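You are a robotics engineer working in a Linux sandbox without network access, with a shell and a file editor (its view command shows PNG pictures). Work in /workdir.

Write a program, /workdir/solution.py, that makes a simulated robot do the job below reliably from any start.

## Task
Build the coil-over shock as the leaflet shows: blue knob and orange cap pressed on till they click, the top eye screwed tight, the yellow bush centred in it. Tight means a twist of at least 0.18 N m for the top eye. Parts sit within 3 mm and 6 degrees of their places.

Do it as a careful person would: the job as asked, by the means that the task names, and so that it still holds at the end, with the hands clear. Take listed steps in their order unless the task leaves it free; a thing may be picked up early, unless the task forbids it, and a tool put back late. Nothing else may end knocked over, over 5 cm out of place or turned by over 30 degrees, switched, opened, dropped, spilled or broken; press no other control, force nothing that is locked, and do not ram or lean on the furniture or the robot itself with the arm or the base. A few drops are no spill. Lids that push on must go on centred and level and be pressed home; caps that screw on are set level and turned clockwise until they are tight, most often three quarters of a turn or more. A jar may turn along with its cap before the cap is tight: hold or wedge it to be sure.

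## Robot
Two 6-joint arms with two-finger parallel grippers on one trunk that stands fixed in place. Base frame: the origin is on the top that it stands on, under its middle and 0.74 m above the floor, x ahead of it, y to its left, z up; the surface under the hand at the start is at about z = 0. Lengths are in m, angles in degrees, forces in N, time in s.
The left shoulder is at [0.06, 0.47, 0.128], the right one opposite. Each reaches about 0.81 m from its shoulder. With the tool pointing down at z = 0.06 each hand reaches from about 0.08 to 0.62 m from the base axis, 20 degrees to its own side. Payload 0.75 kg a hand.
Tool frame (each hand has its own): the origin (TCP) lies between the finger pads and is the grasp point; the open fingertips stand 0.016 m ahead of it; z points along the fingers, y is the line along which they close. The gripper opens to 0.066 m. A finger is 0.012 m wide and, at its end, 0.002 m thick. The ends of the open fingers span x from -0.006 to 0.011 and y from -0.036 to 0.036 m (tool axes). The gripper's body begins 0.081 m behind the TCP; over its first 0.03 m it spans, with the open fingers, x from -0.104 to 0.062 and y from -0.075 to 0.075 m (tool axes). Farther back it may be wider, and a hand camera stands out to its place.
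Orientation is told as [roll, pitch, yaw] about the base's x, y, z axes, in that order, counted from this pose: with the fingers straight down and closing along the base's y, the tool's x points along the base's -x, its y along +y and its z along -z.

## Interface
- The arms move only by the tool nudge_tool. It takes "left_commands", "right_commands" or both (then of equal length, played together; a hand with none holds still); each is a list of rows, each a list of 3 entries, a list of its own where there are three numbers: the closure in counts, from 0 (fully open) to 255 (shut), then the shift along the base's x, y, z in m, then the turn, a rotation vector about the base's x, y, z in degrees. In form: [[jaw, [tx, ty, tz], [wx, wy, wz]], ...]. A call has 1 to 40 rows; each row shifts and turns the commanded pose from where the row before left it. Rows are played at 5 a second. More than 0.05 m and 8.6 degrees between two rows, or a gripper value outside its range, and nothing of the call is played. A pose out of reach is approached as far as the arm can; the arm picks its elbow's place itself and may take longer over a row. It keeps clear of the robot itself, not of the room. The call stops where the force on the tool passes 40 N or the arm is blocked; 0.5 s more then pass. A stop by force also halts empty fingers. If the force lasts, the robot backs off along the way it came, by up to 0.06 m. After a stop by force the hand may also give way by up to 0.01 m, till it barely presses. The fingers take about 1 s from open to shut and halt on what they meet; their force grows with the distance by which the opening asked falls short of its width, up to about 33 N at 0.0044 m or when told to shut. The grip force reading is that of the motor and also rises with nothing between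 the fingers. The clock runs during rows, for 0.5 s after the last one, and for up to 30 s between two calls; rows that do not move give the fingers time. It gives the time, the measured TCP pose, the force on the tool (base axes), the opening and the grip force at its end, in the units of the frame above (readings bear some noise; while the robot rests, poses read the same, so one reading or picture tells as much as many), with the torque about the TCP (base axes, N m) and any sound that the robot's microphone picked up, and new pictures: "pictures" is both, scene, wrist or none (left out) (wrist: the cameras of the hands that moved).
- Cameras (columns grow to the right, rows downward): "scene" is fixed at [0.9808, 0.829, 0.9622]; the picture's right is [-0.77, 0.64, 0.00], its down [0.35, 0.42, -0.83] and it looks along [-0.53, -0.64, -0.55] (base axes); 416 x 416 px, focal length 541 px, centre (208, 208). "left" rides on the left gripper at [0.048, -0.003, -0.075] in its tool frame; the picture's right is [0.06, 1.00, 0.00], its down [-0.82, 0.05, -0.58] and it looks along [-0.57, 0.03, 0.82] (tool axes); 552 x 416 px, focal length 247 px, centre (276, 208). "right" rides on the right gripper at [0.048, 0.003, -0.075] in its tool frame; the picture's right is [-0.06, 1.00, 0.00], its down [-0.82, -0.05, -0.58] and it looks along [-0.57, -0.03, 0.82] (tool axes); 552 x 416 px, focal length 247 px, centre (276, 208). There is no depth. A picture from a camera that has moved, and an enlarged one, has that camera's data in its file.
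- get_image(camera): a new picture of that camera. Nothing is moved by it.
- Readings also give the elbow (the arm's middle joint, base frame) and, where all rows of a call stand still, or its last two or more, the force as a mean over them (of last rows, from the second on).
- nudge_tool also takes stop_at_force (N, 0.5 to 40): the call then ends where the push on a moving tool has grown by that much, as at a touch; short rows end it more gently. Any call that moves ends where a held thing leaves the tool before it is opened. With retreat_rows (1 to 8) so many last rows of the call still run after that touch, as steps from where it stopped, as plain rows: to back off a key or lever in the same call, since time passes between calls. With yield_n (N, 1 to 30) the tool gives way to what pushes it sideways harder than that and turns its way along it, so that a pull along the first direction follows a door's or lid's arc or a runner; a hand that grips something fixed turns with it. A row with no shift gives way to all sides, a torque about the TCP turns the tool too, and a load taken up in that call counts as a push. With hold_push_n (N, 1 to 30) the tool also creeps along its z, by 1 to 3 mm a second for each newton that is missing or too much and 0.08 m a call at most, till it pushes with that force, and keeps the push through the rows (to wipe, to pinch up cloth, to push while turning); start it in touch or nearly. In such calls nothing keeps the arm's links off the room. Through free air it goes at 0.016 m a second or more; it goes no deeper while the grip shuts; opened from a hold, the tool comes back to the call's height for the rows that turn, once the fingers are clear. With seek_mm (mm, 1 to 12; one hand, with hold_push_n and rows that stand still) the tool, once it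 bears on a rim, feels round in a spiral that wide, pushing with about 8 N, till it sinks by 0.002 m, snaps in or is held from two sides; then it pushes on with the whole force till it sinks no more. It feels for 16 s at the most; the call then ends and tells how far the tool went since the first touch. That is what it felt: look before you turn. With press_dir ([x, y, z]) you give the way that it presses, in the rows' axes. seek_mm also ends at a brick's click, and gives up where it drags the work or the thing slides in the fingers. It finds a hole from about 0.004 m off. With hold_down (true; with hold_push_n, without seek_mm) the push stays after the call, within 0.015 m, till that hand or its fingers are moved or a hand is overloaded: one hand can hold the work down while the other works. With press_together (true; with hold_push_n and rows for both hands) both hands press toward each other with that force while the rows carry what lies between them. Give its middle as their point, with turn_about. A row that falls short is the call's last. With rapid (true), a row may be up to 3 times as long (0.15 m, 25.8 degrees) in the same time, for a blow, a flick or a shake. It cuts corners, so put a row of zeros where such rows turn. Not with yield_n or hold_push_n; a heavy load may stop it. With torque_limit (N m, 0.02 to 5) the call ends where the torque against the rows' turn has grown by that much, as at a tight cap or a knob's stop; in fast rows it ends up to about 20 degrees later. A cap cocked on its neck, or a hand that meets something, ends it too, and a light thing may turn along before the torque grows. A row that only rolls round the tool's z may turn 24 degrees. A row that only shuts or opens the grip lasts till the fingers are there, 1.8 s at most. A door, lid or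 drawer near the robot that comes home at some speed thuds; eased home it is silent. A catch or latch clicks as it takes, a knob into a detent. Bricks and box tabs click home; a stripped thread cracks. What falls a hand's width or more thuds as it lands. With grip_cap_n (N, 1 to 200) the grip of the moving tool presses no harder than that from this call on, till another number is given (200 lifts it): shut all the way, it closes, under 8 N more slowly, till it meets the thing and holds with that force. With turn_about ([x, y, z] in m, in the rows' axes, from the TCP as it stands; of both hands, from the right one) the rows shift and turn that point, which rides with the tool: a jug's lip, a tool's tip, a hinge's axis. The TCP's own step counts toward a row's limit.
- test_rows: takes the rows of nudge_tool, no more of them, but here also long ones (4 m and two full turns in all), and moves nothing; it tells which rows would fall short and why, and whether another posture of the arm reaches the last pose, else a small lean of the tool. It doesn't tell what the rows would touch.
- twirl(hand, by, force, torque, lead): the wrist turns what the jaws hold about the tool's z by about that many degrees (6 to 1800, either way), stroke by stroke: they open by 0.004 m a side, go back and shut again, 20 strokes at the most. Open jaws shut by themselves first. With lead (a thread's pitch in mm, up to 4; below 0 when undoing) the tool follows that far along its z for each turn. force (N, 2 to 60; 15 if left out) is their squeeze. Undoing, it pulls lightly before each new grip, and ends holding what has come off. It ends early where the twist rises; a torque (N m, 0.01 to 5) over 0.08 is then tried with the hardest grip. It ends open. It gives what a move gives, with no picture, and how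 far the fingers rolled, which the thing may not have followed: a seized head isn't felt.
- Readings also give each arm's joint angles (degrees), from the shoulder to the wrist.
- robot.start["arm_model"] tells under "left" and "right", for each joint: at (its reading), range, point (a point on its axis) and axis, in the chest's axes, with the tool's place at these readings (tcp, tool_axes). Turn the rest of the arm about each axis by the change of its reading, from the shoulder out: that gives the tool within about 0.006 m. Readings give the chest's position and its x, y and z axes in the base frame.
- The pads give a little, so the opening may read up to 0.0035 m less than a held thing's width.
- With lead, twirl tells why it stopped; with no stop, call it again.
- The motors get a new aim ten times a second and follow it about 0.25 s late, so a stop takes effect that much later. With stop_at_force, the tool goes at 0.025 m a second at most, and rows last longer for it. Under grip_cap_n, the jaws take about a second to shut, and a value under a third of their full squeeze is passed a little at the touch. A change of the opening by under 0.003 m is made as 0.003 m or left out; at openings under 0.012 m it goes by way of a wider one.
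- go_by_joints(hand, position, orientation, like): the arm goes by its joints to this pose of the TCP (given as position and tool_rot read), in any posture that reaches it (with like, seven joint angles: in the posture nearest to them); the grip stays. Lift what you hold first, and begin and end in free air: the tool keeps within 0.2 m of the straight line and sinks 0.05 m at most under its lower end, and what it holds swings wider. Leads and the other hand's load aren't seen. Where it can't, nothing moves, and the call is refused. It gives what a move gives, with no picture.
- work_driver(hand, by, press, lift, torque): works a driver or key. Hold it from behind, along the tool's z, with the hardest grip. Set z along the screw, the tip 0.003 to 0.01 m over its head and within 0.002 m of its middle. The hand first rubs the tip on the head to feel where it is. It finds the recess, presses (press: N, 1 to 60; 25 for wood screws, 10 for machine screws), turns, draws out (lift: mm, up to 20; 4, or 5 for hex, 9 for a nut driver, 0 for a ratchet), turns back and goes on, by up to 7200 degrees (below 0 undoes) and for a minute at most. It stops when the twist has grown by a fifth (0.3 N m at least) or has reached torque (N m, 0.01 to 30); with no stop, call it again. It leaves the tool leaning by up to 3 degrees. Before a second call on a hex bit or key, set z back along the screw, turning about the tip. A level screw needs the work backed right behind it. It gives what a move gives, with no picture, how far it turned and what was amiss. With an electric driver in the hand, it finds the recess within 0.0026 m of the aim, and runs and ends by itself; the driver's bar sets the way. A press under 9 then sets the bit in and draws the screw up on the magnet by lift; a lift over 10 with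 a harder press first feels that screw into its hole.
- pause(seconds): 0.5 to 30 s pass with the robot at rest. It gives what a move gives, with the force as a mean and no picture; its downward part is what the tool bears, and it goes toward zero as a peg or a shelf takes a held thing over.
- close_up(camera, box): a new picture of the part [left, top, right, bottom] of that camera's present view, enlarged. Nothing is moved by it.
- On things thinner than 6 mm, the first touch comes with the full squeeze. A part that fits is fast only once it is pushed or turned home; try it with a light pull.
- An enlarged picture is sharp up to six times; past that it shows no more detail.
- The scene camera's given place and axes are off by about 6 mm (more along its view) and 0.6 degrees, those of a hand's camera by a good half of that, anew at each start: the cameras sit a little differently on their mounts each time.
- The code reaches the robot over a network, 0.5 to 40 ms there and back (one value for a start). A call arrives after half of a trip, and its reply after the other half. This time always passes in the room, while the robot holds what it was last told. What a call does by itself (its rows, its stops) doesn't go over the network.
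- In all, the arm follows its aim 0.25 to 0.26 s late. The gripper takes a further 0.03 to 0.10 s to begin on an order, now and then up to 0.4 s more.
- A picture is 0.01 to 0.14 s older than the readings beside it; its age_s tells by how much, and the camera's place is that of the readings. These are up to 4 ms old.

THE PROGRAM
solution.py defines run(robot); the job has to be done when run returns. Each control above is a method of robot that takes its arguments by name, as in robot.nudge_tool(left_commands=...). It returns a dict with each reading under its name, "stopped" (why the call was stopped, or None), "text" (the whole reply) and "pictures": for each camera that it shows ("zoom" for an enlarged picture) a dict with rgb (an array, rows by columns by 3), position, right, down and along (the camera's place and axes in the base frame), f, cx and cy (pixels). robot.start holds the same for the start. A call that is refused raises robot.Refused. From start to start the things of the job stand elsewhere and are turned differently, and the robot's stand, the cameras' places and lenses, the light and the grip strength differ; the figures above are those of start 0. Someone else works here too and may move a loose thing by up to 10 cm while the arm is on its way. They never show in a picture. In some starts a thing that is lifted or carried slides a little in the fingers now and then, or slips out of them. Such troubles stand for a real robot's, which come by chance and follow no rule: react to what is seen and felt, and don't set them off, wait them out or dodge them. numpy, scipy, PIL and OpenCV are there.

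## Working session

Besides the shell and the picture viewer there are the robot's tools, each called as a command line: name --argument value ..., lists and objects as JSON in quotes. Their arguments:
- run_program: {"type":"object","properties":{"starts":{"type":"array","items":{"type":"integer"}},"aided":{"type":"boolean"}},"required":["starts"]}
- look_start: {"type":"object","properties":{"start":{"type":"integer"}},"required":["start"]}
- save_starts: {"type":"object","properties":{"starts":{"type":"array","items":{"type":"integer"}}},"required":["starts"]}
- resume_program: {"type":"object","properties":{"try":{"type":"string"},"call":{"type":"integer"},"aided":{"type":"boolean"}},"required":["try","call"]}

Start 0 reads:
time_s: 0.0
left_position: [0.3005, 0.4703, 0.3325]
left_tool_rot: [-0.1, 0.4, -0.1]
left_ft_force: [-0.2, 0.2, 0.0]
left_ft_torque: [0.0, -0.02, -0.01]
left_width: 0.0661
left_gripper_force: 0.0
left_joint angles: [-0.1, -18.8, 0.0, 89.2, 0.1, 110.1, -0.2]
left_elbow: [0.019, 0.47, 0.431]
right_position: [0.2827, -0.2143, 0.3355]
right_tool_rot: [-0.5, 0.4, 0.0]
right_ft_force: [-0.2, -0.1, -0.3]
right_ft_torque: [0.02, 0.0, -0.01]
right_width: 0.0661
right_gripper_force: 0.0
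right_joint angles: [49.0, 0.3, 0.0, 68.7, 0.0, 111.6, 48.9]
right_elbow: [0.0999, -0.4239, 0.4278]
chest position: [0.0001, -0.0001, 0.1278]
chest axes: [[1.0, 0.0, 0.0], [0.0, 1.0, 0.0], [0.0, 0.0, 1.0]]
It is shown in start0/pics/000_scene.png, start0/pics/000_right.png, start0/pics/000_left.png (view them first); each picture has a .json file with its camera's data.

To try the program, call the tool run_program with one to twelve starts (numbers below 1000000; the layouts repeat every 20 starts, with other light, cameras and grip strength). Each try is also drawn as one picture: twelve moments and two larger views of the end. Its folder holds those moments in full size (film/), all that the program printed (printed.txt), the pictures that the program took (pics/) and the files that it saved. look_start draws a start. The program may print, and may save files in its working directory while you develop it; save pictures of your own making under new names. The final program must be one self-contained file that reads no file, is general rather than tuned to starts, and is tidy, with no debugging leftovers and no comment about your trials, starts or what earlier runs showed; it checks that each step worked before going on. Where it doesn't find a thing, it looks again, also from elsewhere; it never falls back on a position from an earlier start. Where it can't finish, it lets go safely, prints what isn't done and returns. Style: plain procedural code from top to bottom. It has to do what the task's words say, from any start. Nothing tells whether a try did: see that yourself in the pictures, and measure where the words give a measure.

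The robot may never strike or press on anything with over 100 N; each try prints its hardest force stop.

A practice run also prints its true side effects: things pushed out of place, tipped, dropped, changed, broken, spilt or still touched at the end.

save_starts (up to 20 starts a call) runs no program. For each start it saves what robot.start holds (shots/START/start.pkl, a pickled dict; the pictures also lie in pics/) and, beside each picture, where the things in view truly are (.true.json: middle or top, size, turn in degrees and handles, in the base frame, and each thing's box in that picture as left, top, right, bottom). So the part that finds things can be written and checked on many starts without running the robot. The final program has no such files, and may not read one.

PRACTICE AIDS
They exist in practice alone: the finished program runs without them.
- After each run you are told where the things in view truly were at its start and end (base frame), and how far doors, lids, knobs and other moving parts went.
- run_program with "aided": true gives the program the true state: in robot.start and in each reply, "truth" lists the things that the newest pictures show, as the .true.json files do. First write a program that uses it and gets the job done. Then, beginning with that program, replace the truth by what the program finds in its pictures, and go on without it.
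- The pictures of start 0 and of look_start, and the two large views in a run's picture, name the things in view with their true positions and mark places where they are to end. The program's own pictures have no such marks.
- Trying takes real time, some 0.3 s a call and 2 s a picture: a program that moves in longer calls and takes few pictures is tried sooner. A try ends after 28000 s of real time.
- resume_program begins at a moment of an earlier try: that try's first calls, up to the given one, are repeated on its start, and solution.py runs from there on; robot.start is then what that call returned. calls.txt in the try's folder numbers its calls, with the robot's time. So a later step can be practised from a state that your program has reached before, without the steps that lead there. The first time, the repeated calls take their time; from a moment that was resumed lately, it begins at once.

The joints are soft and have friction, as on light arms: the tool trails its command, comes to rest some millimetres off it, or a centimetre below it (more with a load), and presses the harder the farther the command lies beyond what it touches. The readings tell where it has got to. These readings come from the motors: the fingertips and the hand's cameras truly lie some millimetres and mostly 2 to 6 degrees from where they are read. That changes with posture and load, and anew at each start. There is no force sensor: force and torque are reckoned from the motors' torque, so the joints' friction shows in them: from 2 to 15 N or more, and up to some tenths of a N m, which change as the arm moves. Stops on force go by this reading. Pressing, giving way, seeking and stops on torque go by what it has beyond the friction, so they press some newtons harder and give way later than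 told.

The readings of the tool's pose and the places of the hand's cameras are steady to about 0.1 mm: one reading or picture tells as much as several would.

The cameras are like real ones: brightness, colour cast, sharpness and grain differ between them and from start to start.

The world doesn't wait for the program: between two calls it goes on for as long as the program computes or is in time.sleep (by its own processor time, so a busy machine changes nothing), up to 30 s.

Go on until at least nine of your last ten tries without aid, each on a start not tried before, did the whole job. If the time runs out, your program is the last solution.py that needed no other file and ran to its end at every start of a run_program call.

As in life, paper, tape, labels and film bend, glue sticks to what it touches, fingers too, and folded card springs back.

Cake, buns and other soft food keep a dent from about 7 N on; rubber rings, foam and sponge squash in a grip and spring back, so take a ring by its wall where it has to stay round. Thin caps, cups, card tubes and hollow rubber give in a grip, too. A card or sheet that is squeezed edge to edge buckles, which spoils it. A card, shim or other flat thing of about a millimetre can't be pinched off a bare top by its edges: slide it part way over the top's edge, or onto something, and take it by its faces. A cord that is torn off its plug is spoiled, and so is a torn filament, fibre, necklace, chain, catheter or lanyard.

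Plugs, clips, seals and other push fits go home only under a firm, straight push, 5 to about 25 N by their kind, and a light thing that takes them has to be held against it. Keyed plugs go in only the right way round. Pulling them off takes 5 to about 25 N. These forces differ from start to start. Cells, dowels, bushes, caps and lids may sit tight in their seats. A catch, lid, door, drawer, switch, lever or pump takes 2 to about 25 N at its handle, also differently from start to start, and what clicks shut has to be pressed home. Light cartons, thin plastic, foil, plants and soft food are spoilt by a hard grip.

```bash
cd /workdir; ls -laR . | head -50; cat start0/pics/*.json; nproc; free -g; python3 -V
```

```text
.:
total 16
drwxr-xr-x  4 agent agent 4096 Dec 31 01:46 .
drwxr-xr-x 22 root  root  4096 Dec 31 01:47 ..
drwxr-xr-x  2 agent agent 4096 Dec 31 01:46 pics
drwxr-xr-x  3 agent agent 4096 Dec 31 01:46 start0

./pics:
total 8
drwxr-xr-x 2 agent agent 4096 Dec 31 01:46 .
drwxr-xr-x 4 agent agent 4096 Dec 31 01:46 ..

./start0:
total 12
drwxr-xr-x 3 agent agent 4096 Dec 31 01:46 .
drwxr-xr-x 4 agent agent 4096 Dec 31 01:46 ..
drwxr-xr-x 2 agent agent 4096 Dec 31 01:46 pics

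./start0/pics:
total 952
drwxr-xr-x 2 agent agent   4096 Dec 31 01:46 .
drwxr-xr-x 3 agent agent   4096 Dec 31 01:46 ..
-rw-r--r-- 1 agent agent    198 Jan  1  1970 000_left.json
-rw-r--r-- 1 agent agent 329252 Jan  1  1970 000_left.png
-rw-r--r-- 1 agent agent    198 Jan  1  1970 000_right.json
-rw-r--r-- 1 agent agent 304244 Jan  1  1970 000_right.png
-rw-r--r-- 1 agent agent    197 Jan  1  1970 000_scene.json
-rw-r--r-- 1 agent agent 311608 Jan  1  1970 000_scene.png
{"position": [0.2526, 0.4675, 0.4074], "right": [-0.0576, 0.9983, -0.0014], "down": [0.8203, 0.0481, 0.5699], "along": [0.569, 0.0317, -0.8217], "f": 247.2, "cx": 276.0, "cy": 208.0, "age_s": 0.046}{"position": [0.235, -0.2098, 0.4106], "right": [0.0601, 0.9982, -0.0095], "down": [0.8197, -0.0439, 0.571], "along": [0.5696, -0.0421, -0.8209], "f": 247.2, "cx": 276.0, "cy": 208.0, "age_s": 0.03}{"position": [0.9808, 0.829, 0.9622], "right": [-0.7695, 0.6386, 0.0], "down": [0.3526, 0.4249, -0.8337], "along": [-0.5324, -0.6416, -0.5522], "f": 541.0, "cx": 208.0, "cy": 208.0, "age_s": 0.119}2
               total        used        free      shared  buff/cache   available
Mem:               3           0           3           0           0           3
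Swap:              0           0           0
Python 3.13.15
```

View /workdir/start0/pics/000_scene.png

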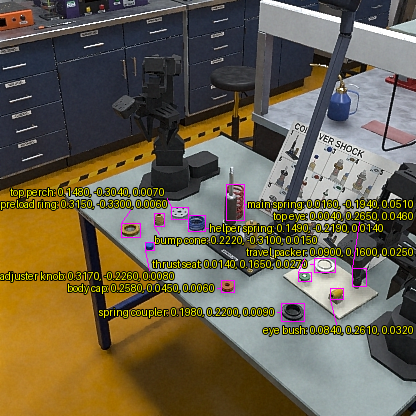

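View /workdir/start0/pics/000_right.png

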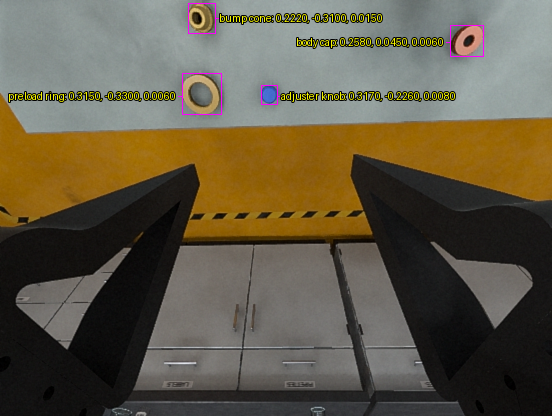

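View /workdir/start0/pics/000_left.png

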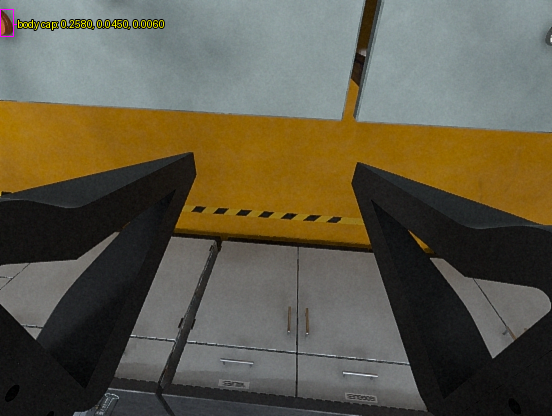

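save_starts --starts '[0,1,2,3,4,5,6,7,8,9,10,11,12,13,14,15,16,17,18,19]'

```text
shots/0: start.pkl, pics/000_scene.true.json, pics/000_right.true.json, pics/000_left.true.json
shots/1: start.pkl, pics/000_scene.true.json, pics/000_right.true.json, pics/000_left.true.json
shots/2: start.pkl, pics/000_scene.true.json, pics/000_right.true.json, pics/000_left.true.json
shots/3: start.pkl, pics/000_scene.true.json, pics/000_right.true.json, pics/000_left.true.json
shots/4: start.pkl, pics/000_scene.true.json, pics/000_right.true.json, pics/000_left.true.json
shots/5: start.pkl, pics/000_scene.true.json, pics/000_right.true.json, pics/000_left.true.json
shots/6: start.pkl, pics/000_scene.true.json, pics/000_right.true.json, pics/000_left.true.json
shots/7: start.pkl, pics/000_scene.true.json, pics/000_right.true.json, pics/000_left.true.json
shots/8: start.pkl, pics/000_scene.true.json, pics/000_right.true.json, pics/000_left.true.json
shots/9: start.pkl, pics/000_scene.true.json, pics/000_right.true.json, pics/000_left.true.json
shots/10: start.pkl, pics/000_scene.true.json, pics/000_right.true.json, pics/000_left.true.json
shots/11: start.pkl, pics/000_scene.true.json, pics/000_right.true.json, pics/000_left.true.json
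shots/12: start.pkl, pics/000_scene.true.json, pics/000_right.true.json, pics/000_left.true.json
shots/13: start.pkl, pics/000_scene.true.json, pics/000_right.true.json, pics/000_left.true.json
shots/14: start.pkl, pics/000_scene.true.json, pics/000_right.true.json, pics/000_left.true.json
shots/15: start.pkl, pics/000_scene.true.json, pics/000_right.true.json, pics/000_left.true.json
shots/16: start.pkl, pics/000_scene.true.json, pics/000_right.true.json, pics/000_left.true.json
shots/17: start.pkl, pics/000_scene.true.json, pics/000_right.true.json, pics/000_left.true.json
shots/18: start.pkl, pics/000_scene.true.json, pics/000_right.true.json, pics/000_left.true.json
shots/19: start.pkl, pics/000_scene.true.json, pics/000_right.true.json, pics/000_left.true.json
```

look_start --start 1

```text
time_s: 0.0
left_position: [0.3003, 0.4703, 0.3305]
left_tool_rot: [0.0, 0.5, -0.1]
left_ft_force: [0.3, 0.1, -0.3]
left_ft_torque: [-0.01, -0.03, 0.01]
left_width: 0.0661
left_gripper_force: 0.1
left_joint angles: [-0.1, -19.0, 0.0, 89.7, 0.0, 109.8, -0.2]
left_elbow: [0.0191, 0.4699, 0.4309]
right_position: [0.2793, -0.2188, 0.3356]
right_tool_rot: [-0.4, 0.4, 0.0]
right_ft_force: [-0.3, -0.2, 0.4]
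right_ft_torque: [-0.01, 0.01, -0.01]
right_width: 0.0661
right_gripper_force: 0.0
right_joint angles: [48.9, -0.9, 0.0, 70.1, 0.0, 111.3, 48.8]
right_elbow: [0.0961, -0.4292, 0.4291]
chest position: [0.0001, 0.0001, 0.1281]
chest axes: [[1.0, -0.0002, 0.0], [0.0002, 1.0, 0.0], [0.0, 0.0, 1.0]]
pictures: runs/002_start1/pics/000_scene.png, runs/002_start1/pics/000_right.png, runs/002_start1/pics/000_left.png
```

```bash
cd /workdir; ls -R shots/0 runs; cat shots/0/pics/000_scene.true.json; echo; cat shots/0/pics/000_right.true.json; python3 -c "
import pickle
d=pickle.load(open('shots/0/start.pkl','rb'))
for k,v in d.items():
    if k=='pictures':
        for c,p in v.items(): print(c,{a:(b if a!='rgb' else b.shape) for a,b in p.items()})
    else: print(k,':',v)
"; pip list 2>/dev/null
```

```text
runs:
002_start1

runs/002_start1:
pics

runs/002_start1/pics:
000_left.json
000_left.png
000_right.json
000_right.png
000_scene.json
000_scene.png

shots/0:
pics
start.pkl

shots/0/pics:
000_left.json
000_left.png
000_left.true.json
000_right.json
000_right.png
000_right.true.json
000_scene.json
000_scene.png
000_scene.true.json
{"time_s": 0.0, "things": [{"name": "preload ring", "centre": [0.315, -0.33, 0.006], "size": [0.056, 0.056, 0.012], "yaw": 99.0, "tilt": 0, "foot_top_z": [0.0, 0.012], "box": [121, 223, 140, 237]}, {"name": "thrust seat", "centre": [0.014, 0.165, 0.027], "size": [0.055, 0.055, 0.009], "yaw": 87.0, "tilt": 0, "foot_top_z": [0.022, 0.031], "box": [314, 258, 335, 272]}, {"name": "helper spring", "centre": [0.149, -0.219, 0.014], "size": [0.052, 0.052, 0.028], "yaw": 95.0, "tilt": 0, "foot_top_z": [0.0, 0.028], "box": [188, 215, 205, 231]}, {"name": "spring coupler", "centre": [0.198, 0.22, 0.009], "size": [0.055, 0.055, 0.018], "yaw": 73.0, "tilt": 0,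 "foot_top_z": [0.0, 0.018], "box": [281, 303, 304, 321]}, {"name": "travel packer", "centre": [0.09, 0.16, 0.025], "size": [0.031, 0.031, 0.005], "yaw": 87.0, "tilt": 0, "foot_top_z": [0.022, 0.027], "box": [298, 272, 311, 281]}, {"name": "bump cone", "centre": [0.222, -0.31, 0.015], "size": [0.031, 0.031, 0.03], "yaw": 108.0, "tilt": 0, "foot_top_z": [0.0, 0.03], "box": [154, 213, 164, 226]}, {"name": "main spring", "centre": [0.016, -0.194, 0.051], "size": [0.055, 0.055, 0.102], "yaw": 52.0, "tilt": 0, "foot_top_z": [0.0, 0.102], "box": [226, 184, 244, 220]}, {"name": "top perch", "centre": [0.148, -0.304, 0.007], "size": [0.055, 0.055, 0.013], "yaw": 74.0, "tilt": 0, "foot_top_z": [0.0, 0.013], "box": [171, 207, 188, 219]}, {"name": "eye bush", "centre": [0.084, 0.261, 0.032], "size": [0.02, 0.032, 0.02], "yaw": 87.0, "tilt": 6, "foot_top_z": [0.021, 0.043], "box": [330, 288, 343, 299]}, {"name": "body cap", "centre": [0.258, 0.045, 0.006], "size": [0.034, 0.034, 0.012], "yaw": 125.0, "tilt": 0, "foot_top_z": [0.0, 0.012], "box": [221, 280, 234, 292]}, {"name": "top eye", "centre": [0.004, 0.265, 0.046], "size": [0.032, 0.022, 0.047], "yaw": 87.0, "tilt": 0, "foot_top_z": [0.022, 0.069], "box": [352, 268, 366, 286]}, {"name": "adjuster knob", "centre": [0.317, -0.226, 0.008], "size": [0.024, 0.024, 0.015], "yaw": 107.0, "tilt": 0, "foot_top_z": [0.0, 0.015], "box": [145, 242, 154, 250]}]}
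{"time_s": 0.0, "things": [{"name": "preload ring", "centre": [0.315, -0.33, 0.006], "size": [0.056, 0.056, 0.012], "yaw": 99.0, "tilt": 0, "foot_top_z": [0.0, 0.012], "box": [182, 73, 221, 114]}, {"name": "thrust seat", "centre": [0.014, 0.165, 0.027], "size": [0.055, 0.055, 0.009], "yaw": 87.0, "tilt": 0, "foot_top_z": [0.022, 0.031]}, {"name": "helper spring", "centre": [0.149, -0.219, 0.014], "size": [0.052, 0.052, 0.028], "yaw": 95.0, "tilt": 0, "foot_top_z": [0.0, 0.028]}, {"name": "spring coupler", "centre": [0.198, 0.22, 0.009], "size": [0.055, 0.055, 0.018], "yaw": 73.0, "tilt": 0, "foot_top_z": [0.0, 0.018]}, {"name": "travel packer", "centre": [0.09, 0.16, 0.025], "size": [0.031, 0.031, 0.005], "yaw": 87.0, "tilt": 0, "foot_top_z": [0.022, 0.027]}, {"name": "bump cone", "centre": [0.222, -0.31, 0.015], "size": [0.031, 0.031, 0.03], "yaw": 108.0, "tilt": 0, "foot_top_z": [0.0, 0.03], "box": [188, 3, 215, 33]}, {"name": "main spring", "centre": [0.016, -0.194, 0.051], "size": [0.055, 0.055, 0.102], "yaw": 52.0, "tilt": 0, "foot_top_z": [0.0, 0.102]}, {"name": "top perch", "centre": [0.148, -0.304, 0.007], "size": [0.055, 0.055, 0.013], "yaw": 74.0, "tilt": 0, "foot_top_z": [0.0, 0.013]}, {"name": "eye bush", "centre": [0.084, 0.261, 0.032], "size": [0.02, 0.032, 0.02], "yaw": 87.0, "tilt": 6, "foot_top_z": [0.021, 0.043]}, {"name": "body cap", "centre": [0.258, 0.045, 0.006], "size": [0.034, 0.034, 0.012], "yaw": 125.0, "tilt": 0, "foot_top_z": [0.0, 0.012], "box": [450, 25, 483, 56]}, {"name": "top eye", "centre": [0.004, 0.265, 0.046], "size": [0.032, 0.022, 0.047], "yaw": 87.0, "tilt": 0, "foot_top_z": [0.022, 0.069]}, {"name": "adjuster knob", "centre": [0.317, -0.226, 0.008], "size": [0.024, 0.024, 0.015], "yaw": 107.0, "tilt": 0, "foot_top_z": [0.0, 0.015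], "box": [261, 85, 277, 104]}]}stopped : None
text : time_s: 0.0
left_position: [0.3005, 0.4703, 0.3325]
left_tool_rot: [-0.1, 0.4, -0.1]
left_ft_force: [-0.2, 0.2, 0.0]
left_ft_torque: [0.0, -0.02, -0.01]
left_width: 0.0661
left_gripper_force: 0.0
left_joint angles: [-0.1, -18.8, 0.0, 89.2, 0.1, 110.1, -0.2]
left_elbow: [0.019, 0.47, 0.431]
right_position: [0.2827, -0.2143, 0.3355]
right_tool_rot: [-0.5, 0.4, 0.0]
right_ft_force: [-0.2, -0.1, -0.3]
right_ft_torque: [0.02, 0.0, -0.01]
right_width: 0.0661
right_gripper_force: 0.0
right_joint angles: [49.0, 0.3, 0.0, 68.7, 0.0, 111.6, 48.9]
right_elbow: [0.0999, -0.4239, 0.4278]
chest position: [0.0001, -0.0001, 0.1278]
chest axes: [[1.0, 0.0, 0.0], [0.0, 1.0, 0.0], [0.0, 0.0, 1.0]]
time_s : 0.0
left_position : [0.3005, 0.4703, 0.3325]
left_tool_rot : [-0.1, 0.4, -0.1]
left_ft_force : [-0.2, 0.2, 0.0]
left_ft_torque : [0.0, -0.02, -0.01]
left_width : 0.0661
left_gripper_force : 0.0
left_joint angles : [-0.1, -18.8, 0.0, 89.2, 0.1, 110.1, -0.2]
left_elbow : [0.019, 0.47, 0.431]
right_position : [0.2827, -0.2143, 0.3355]
right_tool_rot : [-0.5, 0.4, 0.0]
right_ft_force : [-0.2, -0.1, -0.3]
right_ft_torque : [0.02, 0.0, -0.01]
right_width : 0.0661
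right_gripper_force : 0.0
right_joint angles : [49.0, 0.3, 0.0, 68.7, 0.0, 111.6, 48.9]
right_elbow : [0.0999, -0.4239, 0.4278]
chest position : [0.0001, -0.0001, 0.1278]
chest axes : [[1.0, 0.0, 0.0], [0.0, 1.0, 0.0], [0.0, 0.0, 1.0]]
scene {'position': array([0.9808, 0.829 , 0.9622]), 'right': array([-0.7695,  0.6386,  0.    ]), 'down': array([ 0.3526,  0.4249, -0.8337]), 'along': array([-0.5324, -0.6416, -0.5522]), 'f': 541.0, 'cx': 208.0, 'cy': 208.0, 'age_s': 0.119, 'rgb': (416, 416, 3)}
right {'position': array([ 0.235 , -0.2098,  0.4106]), 'right': array([ 0.0601,  0.9982, -0.0095]), 'down': array([ 0.8197, -0.0439,  0.571 ]), 'along': array([ 0.5696, -0.0421, -0.8209]), 'f': 247.2, 'cx': 276.0, 'cy': 208.0, 'age_s': 0.03, 'rgb': (416, 552, 3)}
left {'position': array([0.2526, 0.4675, 0.4074]), 'right': array([-0.0576,  0.9983, -0.0014]), 'down': array([0.8203, 0.0481, 0.5699]), 'along': array([ 0.569 ,  0.0317, -0.8217]), 'f': 247.2, 'cx': 276.0, 'cy': 208.0, 'age_s': 0.046, 'rgb': (416, 552, 3)}
arm_model : {'left': {'at': [-0.13, -18.85, 0.0, 89.21, 0.08, 110.08, -0.24], 'range': [[-175.0, 175.0], [-104.0, 70.0], [0.0, 0.0], [2.0, 178.0], [-175.0, 175.0], [-105.0, 126.0], [-175.0, 175.0]], 'point': [[0.06, 0.47, -0.048], [0.06, 0.47, 0.0], [0.06, 0.47, 0.0], [0.0194, 0.4699, 0.3032], [0.2078, 0.4703, 0.3704], [0.302, 0.4705, 0.404], [0.3012, 0.4704, 0.2993]], 'axis': [[0.0, 0.0, -1.0], [-0.0022, 1.0, 0.0], [0.0, 0.0, 0.0], [-0.0022, 1.0, 0.0], [-0.9419, -0.0021, -0.336], [-0.0017, 1.0, -0.0013], [0.0078, 0.0013, 1.0]], 'slides': [False, False, False, False, False, False, False], 'tcp': [0.3005, 0.4703, 0.2043], 'tool_axes': [[-1.0, 0.0017, 0.007], [0.0017, 1.0, -0.0013], [-0.007, -0.0013, -1.0]]}, 'right': {'at': [48.96, 0.3, 0.0, 68.71, -0.01, 111.62, 48.9], 'range':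 [[-175.0, 175.0], [-104.0, 70.0], [0.0, 0.0], [2.0, 178.0], [-175.0, 175.0], [-105.0, 126.0], [-175.0, 175.0]], 'point': [[0.06, -0.47, -0.048], [0.06, -0.47, 0.0], [0.06, -0.47, 0.0], [0.1001, -0.4239, 0.2997], [0.2227, -0.2831, 0.3714], [0.284, -0.2127, 0.4072], [0.2833, -0.2135, 0.3025]], 'axis': [[0.0, 0.0, 1.0], [-0.7542, 0.6566, 0.0], [0.0, 0.0, 0.0], [-0.7542, 0.6566, 0.0], [0.613, 0.7041, 0.3583], [-0.7542, 0.6567, -0.0002], [-0.007, -0.0084, -0.9999]], 'slides': [False, False, False, False, False, False, False], 'tcp': [0.2827, -0.2143, 0.2075], 'tool_axes': [[-1.0, 0.0, 0.0062], [-0.0001, 1.0, -0.0084], [-0.0062, -0.0084, -0.9999]]}}
```

View /workdir/runs/002_start1/pics/000_scene.png

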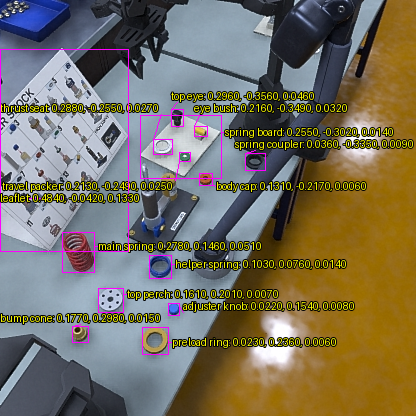

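```bash
cd /workdir; mkdir -p tmp; cat > tmp/mont.py <<'E'
from PIL import Image, ImageDraw
import json,pickle
for k in range(5):
    im=Image.new('RGB',(1664,1664))
    for j in range(4):
        s=k*4+j
        d=pickle.load(open(f'shots/{s}/start.pkl','rb'))
        a=Image.fromarray(d['pictures']['scene']['rgb']).resize((832,832),Image.LANCZOS)
        ImageDraw.Draw(a).text((5,5),str(s),fill='red')
        im.paste(a,((j%2)*832,(j//2)*832))
    im.save(f'tmp/m{k}.png')
import numpy as np
np.set_printoptions(precision=3,suppress=True)
for s in range(20):
    d=pickle.load(open(f'shots/{s}/start.pkl','rb'))
    p=d['pictures']['scene']
    print(s,p['position'],p['along'],p['f'],d['left_position'],d['right_position'],d['chest position'], d['pictures']['left']['f'],d['pictures']['right']['f'])
names=set()
for s in range(20):
    T={}
    for c in ['scene','left','right']:
        for t in json.load(open(f'shots/{s}/pics/000_{c}.true.json'))['things']: T[t['name']]=t
    print(s,'; '.join(f"{n[:9]} {t['centre'][0]:.2f},{t['centre'][1]:.2f}" for n,t in sorted(T.items())))
    for n,t in T.items():
        if n not in names: names.add(n); print('   NEW',t)
E
python3 tmp/mont.py
```

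```text
0 [0.981 0.829 0.962] [-0.532 -0.642 -0.552] 541.0 [0.3005, 0.4703, 0.3325] [0.2827, -0.2143, 0.3355] [0.0001, -0.0001, 0.1278] 247.2 247.2
1 [-0.242  0.512  1.003] [ 0.263 -0.518 -0.814] 473.1 [0.3003, 0.4703, 0.3305] [0.2793, -0.2188, 0.3356] [0.0001, 0.0001, 0.1281] 247.2 247.2
2 [-0.982 -1.148  1.053] [ 0.602  0.627 -0.494] 568.0 [0.3095, 0.2822, 0.3354] [0.3005, -0.4698, 0.3265] [-0.0001, 0.0001, 0.1278] 247.2 247.2
3 [-0.26  -0.478  1.011] [ 0.36   0.445 -0.82 ] 486.6 [0.2717, 0.2283, 0.3353] [0.3006, -0.4701, 0.326] [0.0, -0.0001, 0.1279] 247.2 247.2
4 [0.611 0.543 0.918] [-0.382 -0.564 -0.732] 437.2 [0.3004, 0.4702, 0.3316] [0.3064, -0.2846, 0.3359] [-0.0001, -0.0001, 0.128] 247.2 247.2
5 [-0.43  -0.544  0.787] [ 0.517  0.555 -0.652] 378.2 [0.3005, 0.4704, 0.3327] [0.2718, -0.2278, 0.3358] [0.0, -0.0001, 0.1281] 247.2 247.2
6 [0.548 0.536 0.969] [-0.268 -0.521 -0.811] 437.7 [0.3005, 0.4695, 0.332] [0.2996, -0.189, 0.3356] [0.0001, 0.0, 0.128] 247.2 247.2
7 [-0.507  0.729  1.044] [ 0.431 -0.568 -0.701] 564.7 [0.3082, 0.1759, 0.3354] [0.2753, -0.0929, 0.334] [-0.0002, -0.0001, 0.1278] 247.2 247.2
8 [-0.702  0.63   0.982] [ 0.586 -0.513 -0.627] 501.9 [0.2954, 0.1963, 0.3353] [0.3005, -0.4699, 0.3261] [-0.0001, 0.0001, 0.128] 247.2 247.2
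9 [0.574 0.498 1.   ] [-0.282 -0.477 -0.833] 479.6 [0.3005, 0.4699, 0.3295] [0.2526, -0.1417, 0.3344] [-0.0001, -0.0001, 0.1279] 247.2 247.2
10 [0.736 0.649 0.694] [-0.53 -0.67 -0.52] 395.5 [0.3001, 0.4706, 0.3324] [0.2803, -0.3112, 0.3357] [0.0001, -0.0, 0.128] 247.2 247.2
11 [-0.617 -0.734  1.023] [ 0.52   0.566 -0.639] 544.4 [0.3008, 0.4703, 0.3318] [0.2798, -0.2179, 0.3354] [0.0001, 0.0001, 0.128] 247.2 247.2
12 [-0.412 -0.484  0.788] [ 0.533  0.522 -0.666] 379.3 [0.3006, 0.4699, 0.3324] [0.2994, -0.19, 0.3357] [0.0001, 0.0, 0.1281] 247.2 247.2
13 [-0.484  0.731  1.106] [ 0.396 -0.583 -0.709] 553.5 [0.2715, 0.228, 0.3355] [0.3006, -0.4703, 0.3261] [0.0, 0.0002, 0.128] 247.2 247.2
14 [0.757 1.156 1.38 ] [-0.283 -0.667 -0.689] 571.5 [0.3002, 0.4702, 0.3303] [0.2615, -0.1259, 0.3339] [0.0, 0.0002, 0.128] 247.2 247.2
15 [-0.247  0.501  1.016] [ 0.278 -0.498 -0.821] 456.3 [0.3002, 0.4702, 0.3328] [0.3026, -0.1847, 0.3351] [0.0001, -0.0001, 0.128] 247.2 247.2
16 [0.729 0.691 0.688] [-0.521 -0.692 -0.499] 441.5 [0.3006, 0.4702, 0.3326] [0.2958, -0.2959, 0.3358] [-0.0, 0.0001, 0.1279] 247.2 247.2
17 [ 0.892 -0.786  1.016] [-0.492  0.569 -0.659] 571.5 [0.3006, 0.4695, 0.3333] [0.3172, -0.3238, 0.3357] [-0.0, 0.0001, 0.1279] 247.2 247.2
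18 [-0.271  0.475  0.914] [ 0.327 -0.476 -0.817] 440.5 [0.2693, 0.1093, 0.3347] [0.2576, -0.1333, 0.3345] [-0.0, 0.0001, 0.1279] 247.2 247.2
19 [-0.445 -0.368  0.883] [ 0.554  0.334 -0.763] 436.1 [0.3008, 0.4703, 0.3326] [0.2868, -0.3047, 0.3355] [-0.0, -0.0002, 0.1281] 247.2 247.2
0 adjuster  0.32,-0.23; body cap 0.26,0.04; bump cone 0.22,-0.31; eye bush 0.08,0.26; helper sp 0.15,-0.22; main spri 0.02,-0.19; preload r 0.32,-0.33; spring co 0.20,0.22; thrust se 0.01,0.17; top eye 0.00,0.27; top perch 0.15,-0.30; travel pa 0.09,0.16
   NEW {'name': 'preload ring', 'centre': [0.315, -0.33, 0.006], 'size': [0.056, 0.056, 0.012], 'yaw': 99.0, 'tilt': 0, 'foot_top_z': [0.0, 0.012], 'box': [182, 73, 221, 114]}
   NEW {'name': 'thrust seat', 'centre': [0.014, 0.165, 0.027], 'size': [0.055, 0.055, 0.009], 'yaw': 87.0, 'tilt': 0, 'foot_top_z': [0.022, 0.031]}
   NEW {'name': 'helper spring', 'centre': [0.149, -0.219, 0.014], 'size': [0.052, 0.052, 0.028], 'yaw': 95.0, 'tilt': 0, 'foot_top_z': [0.0, 0.028]}
   NEW {'name': 'spring coupler', 'centre': [0.198, 0.22, 0.009], 'size': [0.055, 0.055, 0.018], 'yaw': 73.0, 'tilt': 0, 'foot_top_z': [0.0, 0.018]}
   NEW {'name': 'travel packer', 'centre': [0.09, 0.16, 0.025], 'size': [0.031, 0.031, 0.005], 'yaw': 87.0, 'tilt': 0, 'foot_top_z': [0.022, 0.027]}
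   NEW {'name': 'bump cone', 'centre': [0.222, -0.31, 0.015], 'size': [0.031, 0.031, 0.03], 'yaw': 108.0, 'tilt': 0, 'foot_top_z': [0.0, 0.03], 'box': [188, 3, 215, 33]}
   NEW {'name': 'main spring', 'centre': [0.016, -0.194, 0.051], 'size': [0.055, 0.055, 0.102], 'yaw': 52.0, 'tilt': 0, 'foot_top_z': [0.0, 0.102]}
   NEW {'name': 'top perch', 'centre': [0.148, -0.304, 0.007], 'size': [0.055, 0.055, 0.013], 'yaw': 74.0, 'tilt': 0, 'foot_top_z': [0.0, 0.013]}
   NEW {'name': 'eye bush', 'centre': [0.084, 0.261, 0.032], 'size': [0.02, 0.032, 0.02], 'yaw': 87.0, 'tilt': 6, 'foot_top_z': [0.021, 0.043]}
   NEW {'name': 'body cap', 'centre': [0.258, 0.045, 0.006], 'size': [0.034, 0.034, 0.012], 'yaw': 125.0, 'tilt': 0, 'foot_top_z': [0.0, 0.012], 'box': [450, 25, 483, 56]}
   NEW {'name': 'top eye', 'centre': [0.004, 0.265, 0.046], 'size': [0.032, 0.022, 0.047], 'yaw': 87.0, 'tilt': 0, 'foot_top_z': [0.022, 0.069]}
   NEW {'name': 'adjuster knob', 'centre': [0.317, -0.226, 0.008], 'size': [0.024, 0.024, 0.015], 'yaw': 107.0, 'tilt': 0, 'foot_top_z': [0.0, 0.015], 'box': [261, 85, 277, 104]}
1 adjuster  0.02,0.15; body cap 0.13,-0.22; bump cone 0.18,0.30; eye bush 0.22,-0.35; helper sp 0.10,0.08; leaflet 0.48,-0.04; main spri 0.28,0.15; preload r 0.02,0.24; spring bo 0.26,-0.30; spring co 0.04,-0.34; thrust se 0.29,-0.26; top eye 0.30,-0.36; top perch 0.16,0.20; travel pa 0.21,-0.25
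   NEW {'name': 'spring board', 'centre': [0.255, -0.302, 0.014], 'size': [0.2, 0.15, 0.027], 'yaw': -94.0, 'tilt': 0, 'foot_top_z': [0.0, 0.027], 'box': [130, 0, 292, 109]}
   NEW {'name': 'leaflet', 'centre': [0.484, -0.042, 0.133], 'size': [0.42, 0.193, 0.265], 'yaw': -85.0, 'tilt': 0, 'foot_top_z': [0.0, 0.265], 'box': [258, 119, 552, 356]}
2 adjuster  0.03,0.10; body cap 0.02,-0.16; bump cone 0.09,0.33; eye bush 0.15,-0.28; helper sp 0.13,0.14; leaflet 0.42,0.03; main spri 0.19,0.24; preload r -0.01,0.33; spring bo 0.18,-0.22; spring co 0.01,-0.30; thrust se 0.20,-0.17; top eye 0.23,-0.26; top perch 0.09,0.25; travel pa 0.12,-0.18
3 adjuster  0.07,0.18; body cap 0.03,-0.13; bump cone 0.19,0.42; eye bush 0.20,-0.23; helper sp 0.28,0.12; leaflet 0.48,0.05; main spri 0.30,0.27; preload r 0.17,0.22; spring bo 0.23,-0.17; spring co 0.00,-0.24; thrust se 0.25,-0.12; top eye 0.28,-0.22; top perch 0.16,0.32; travel pa 0.17,-0.13
4 adjuster  0.33,-0.18; body cap 0.23,0.14; bump cone 0.27,-0.32; eye bush 0.10,0.28; helper sp 0.17,-0.18; main spri -0.01,-0.23; preload r 0.23,-0.39; spring co 0.21,0.25; thrust se 0.01,0.20; top eye 0.02,0.30; top perch 0.11,-0.31; travel pa 0.08,0.18
5 body cap -0.00,-0.21; eye bush 0.18,-0.34; helper sp 0.19,0.13; leaflet 0.48,-0.03; main spri 0.23,0.25; preload r 0.02,0.23; spring bo 0.23,-0.31; spring co 0.01,-0.34; thrust se 0.27,-0.27; top eye 0.26,-0.37; top perch 0.15,0.23; travel pa 0.20,-0.24
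6 adjuster  0.26,-0.19; body cap 0.25,0.17; bump cone 0.22,-0.41; eye bush 0.07,0.28; helper sp 0.06,-0.19; main spri 0.03,-0.29; preload r 0.29,-0.31; spring co 0.28,0.26; thrust se 0.05,0.16; top eye -0.01,0.24; top perch 0.14,-0.22; travel pa 0.12,0.19
7 adjuster  0.04,0.10; body cap 0.00,-0.16; bump cone 0.27,0.31; eye bush 0.16,-0.29; helper sp 0.15,0.17; leaflet 0.47,0.12; main spri 0.27,0.20; preload r 0.02,0.30; spring bo 0.20,-0.24; spring co 0.05,-0.28; thrust se 0.23,-0.19; top eye 0.24,-0.29; top perch 0.18,0.27; travel pa 0.15,-0.19
8 adjuster  0.13,0.14; body cap -0.00,-0.18; bump cone 0.03,0.25; eye bush 0.23,-0.27; helper sp 0.04,0.11; leaflet 0.48,-0.00; main spri 0.36,0.28; preload r 0.03,0.33; spring bo 0.26,-0.21; spring co -0.00,-0.27; thrust se 0.28,-0.16; top eye 0.31,-0.26; top perch 0.19,0.21; travel pa 0.21,-0.17
9 adjuster  0.17,-0.12; body cap 0.26,0.15; bump cone 0.20,-0.39; eye bush 0.12,0.30; helper sp 0.29,-0.12; main spri 0.08,-0.20; preload r 0.26,-0.30; spring bo 0.11,0.24; spring co 0.37,0.24; thrust se 0.10,0.18; top eye 0.05,0.27; top perch 0.18,-0.29; travel pa 0.17,0.21
10 adjuster  0.14,-0.30; body cap 0.24,0.03; bump cone 0.19,-0.40; eye bush 0.13,0.26; helper sp 0.14,-0.20; main spri 0.05,-0.29; preload r 0.26,-0.31; spring co 0.23,0.27; thrust se 0.07,0.16; top eye 0.05,0.26; top perch 0.28,-0.18; travel pa 0.15,0.16
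11 adjuster  0.15,0.20; body cap 0.02,-0.17; bump cone 0.04,0.19; eye bush 0.23,-0.37; helper sp 0.18,0.14; leaflet 0.48,-0.05; main spri 0.29,0.14; preload r 0.03,0.27; spring bo 0.25,-0.31; spring co 0.02,-0.32; thrust se 0.26,-0.26; top eye 0.31,-0.34; top perch 0.27,0.24; travel pa 0.19,-0.28
12 adjuster  0.16,0.07; body cap 0.08,-0.26; bump cone 0.22,0.29; eye bush 0.23,-0.33; helper sp 0.27,0.10; leaflet 0.50,-0.01; main spri 0.28,0.21; preload r 0.07,0.28; spring bo 0.27,-0.28; spring co 0.06,-0.34; thrust se 0.29,-0.23; top eye 0.31,-0.33; top perch 0.12,0.16; travel pa 0.22,-0.23
13 adjuster  -0.03,0.21; body cap 0.00,-0.10; bump cone 0.21,0.35; eye bush 0.14,-0.29; helper sp 0.11,0.16; leaflet 0.44,-0.04; main spri 0.20,0.21; preload r 0.00,0.30; spring bo 0.19,-0.26; spring co 0.02,-0.33; thrust se 0.24,-0.23; top eye 0.21,-0.33; top perch 0.09,0.24; travel pa 0.17,-0.20
14 adjuster  0.23,-0.20; body cap 0.28,0.10; bump cone 0.18,-0.41; eye bush 0.07,0.24; helper sp 0.17,-0.24; main spri 0.02,-0.20; preload r 0.32,-0.25; spring co 0.24,0.25; thrust se 0.02,0.13; top eye -0.01,0.23; top perch 0.14,-0.33
15 adjuster  0.12,0.13; body cap 0.07,-0.19; bump cone 0.12,0.33; eye bush 0.20,-0.38; helper sp 0.22,0.10; leaflet 0.41,0.06; main spri 0.23,0.26; preload r 0.05,0.23; spring bo 0.23,-0.32; spring co 0.04,-0.32; thrust se 0.24,-0.26; top eye 0.28,-0.35; top perch 0.14,0.23; travel pa 0.17,-0.28
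16 adjuster  0.31,-0.17; body cap 0.31,0.11; bump cone 0.09,-0.34; eye bush 0.07,0.29; helper sp 0.22,-0.18; main spri 0.06,-0.24; preload r 0.20,-0.35; spring co 0.31,0.20; thrust se 0.02,0.19; top eye -0.01,0.28; top perch 0.16,-0.27; travel pa 0.09,0.20
17 adjuster  0.22,-0.12; body cap 0.33,0.06; bump cone 0.24,-0.40; eye bush 0.07,0.26; helper sp 0.18,-0.21; main spri 0.02,-0.33; preload r 0.29,-0.33; spring co 0.23,0.25; thrust se 0.01,0.16; top eye -0.01,0.26; top perch 0.14,-0.33; travel pa 0.08,0.17
18 adjuster  0.06,0.09; body cap 0.07,-0.18; bump cone 0.27,0.35; eye bush 0.22,-0.29; helper sp 0.11,0.19; leaflet 0.49,-0.05; main spri 0.23,0.19; preload r 0.03,0.30; spring bo 0.26,-0.25; spring co 0.11,-0.34; thrust se 0.29,-0.20; top eye 0.30,-0.30; top perch 0.19,0.30; travel pa 0.21,-0.20
19 adjuster  0.14,0.07; body cap 0.05,-0.19; bump cone 0.06,0.31; eye bush 0.20,-0.35; helper sp 0.28,0.01; leaflet 0.49,-0.02; main spri 0.30,0.10; preload r 0.14,0.19; spring bo 0.24,-0.30; spring co 0.03,-0.32; thrust se 0.27,-0.25; top eye 0.28,-0.35; top perch 0.23,0.24; travel pa 0.19,-0.25
```

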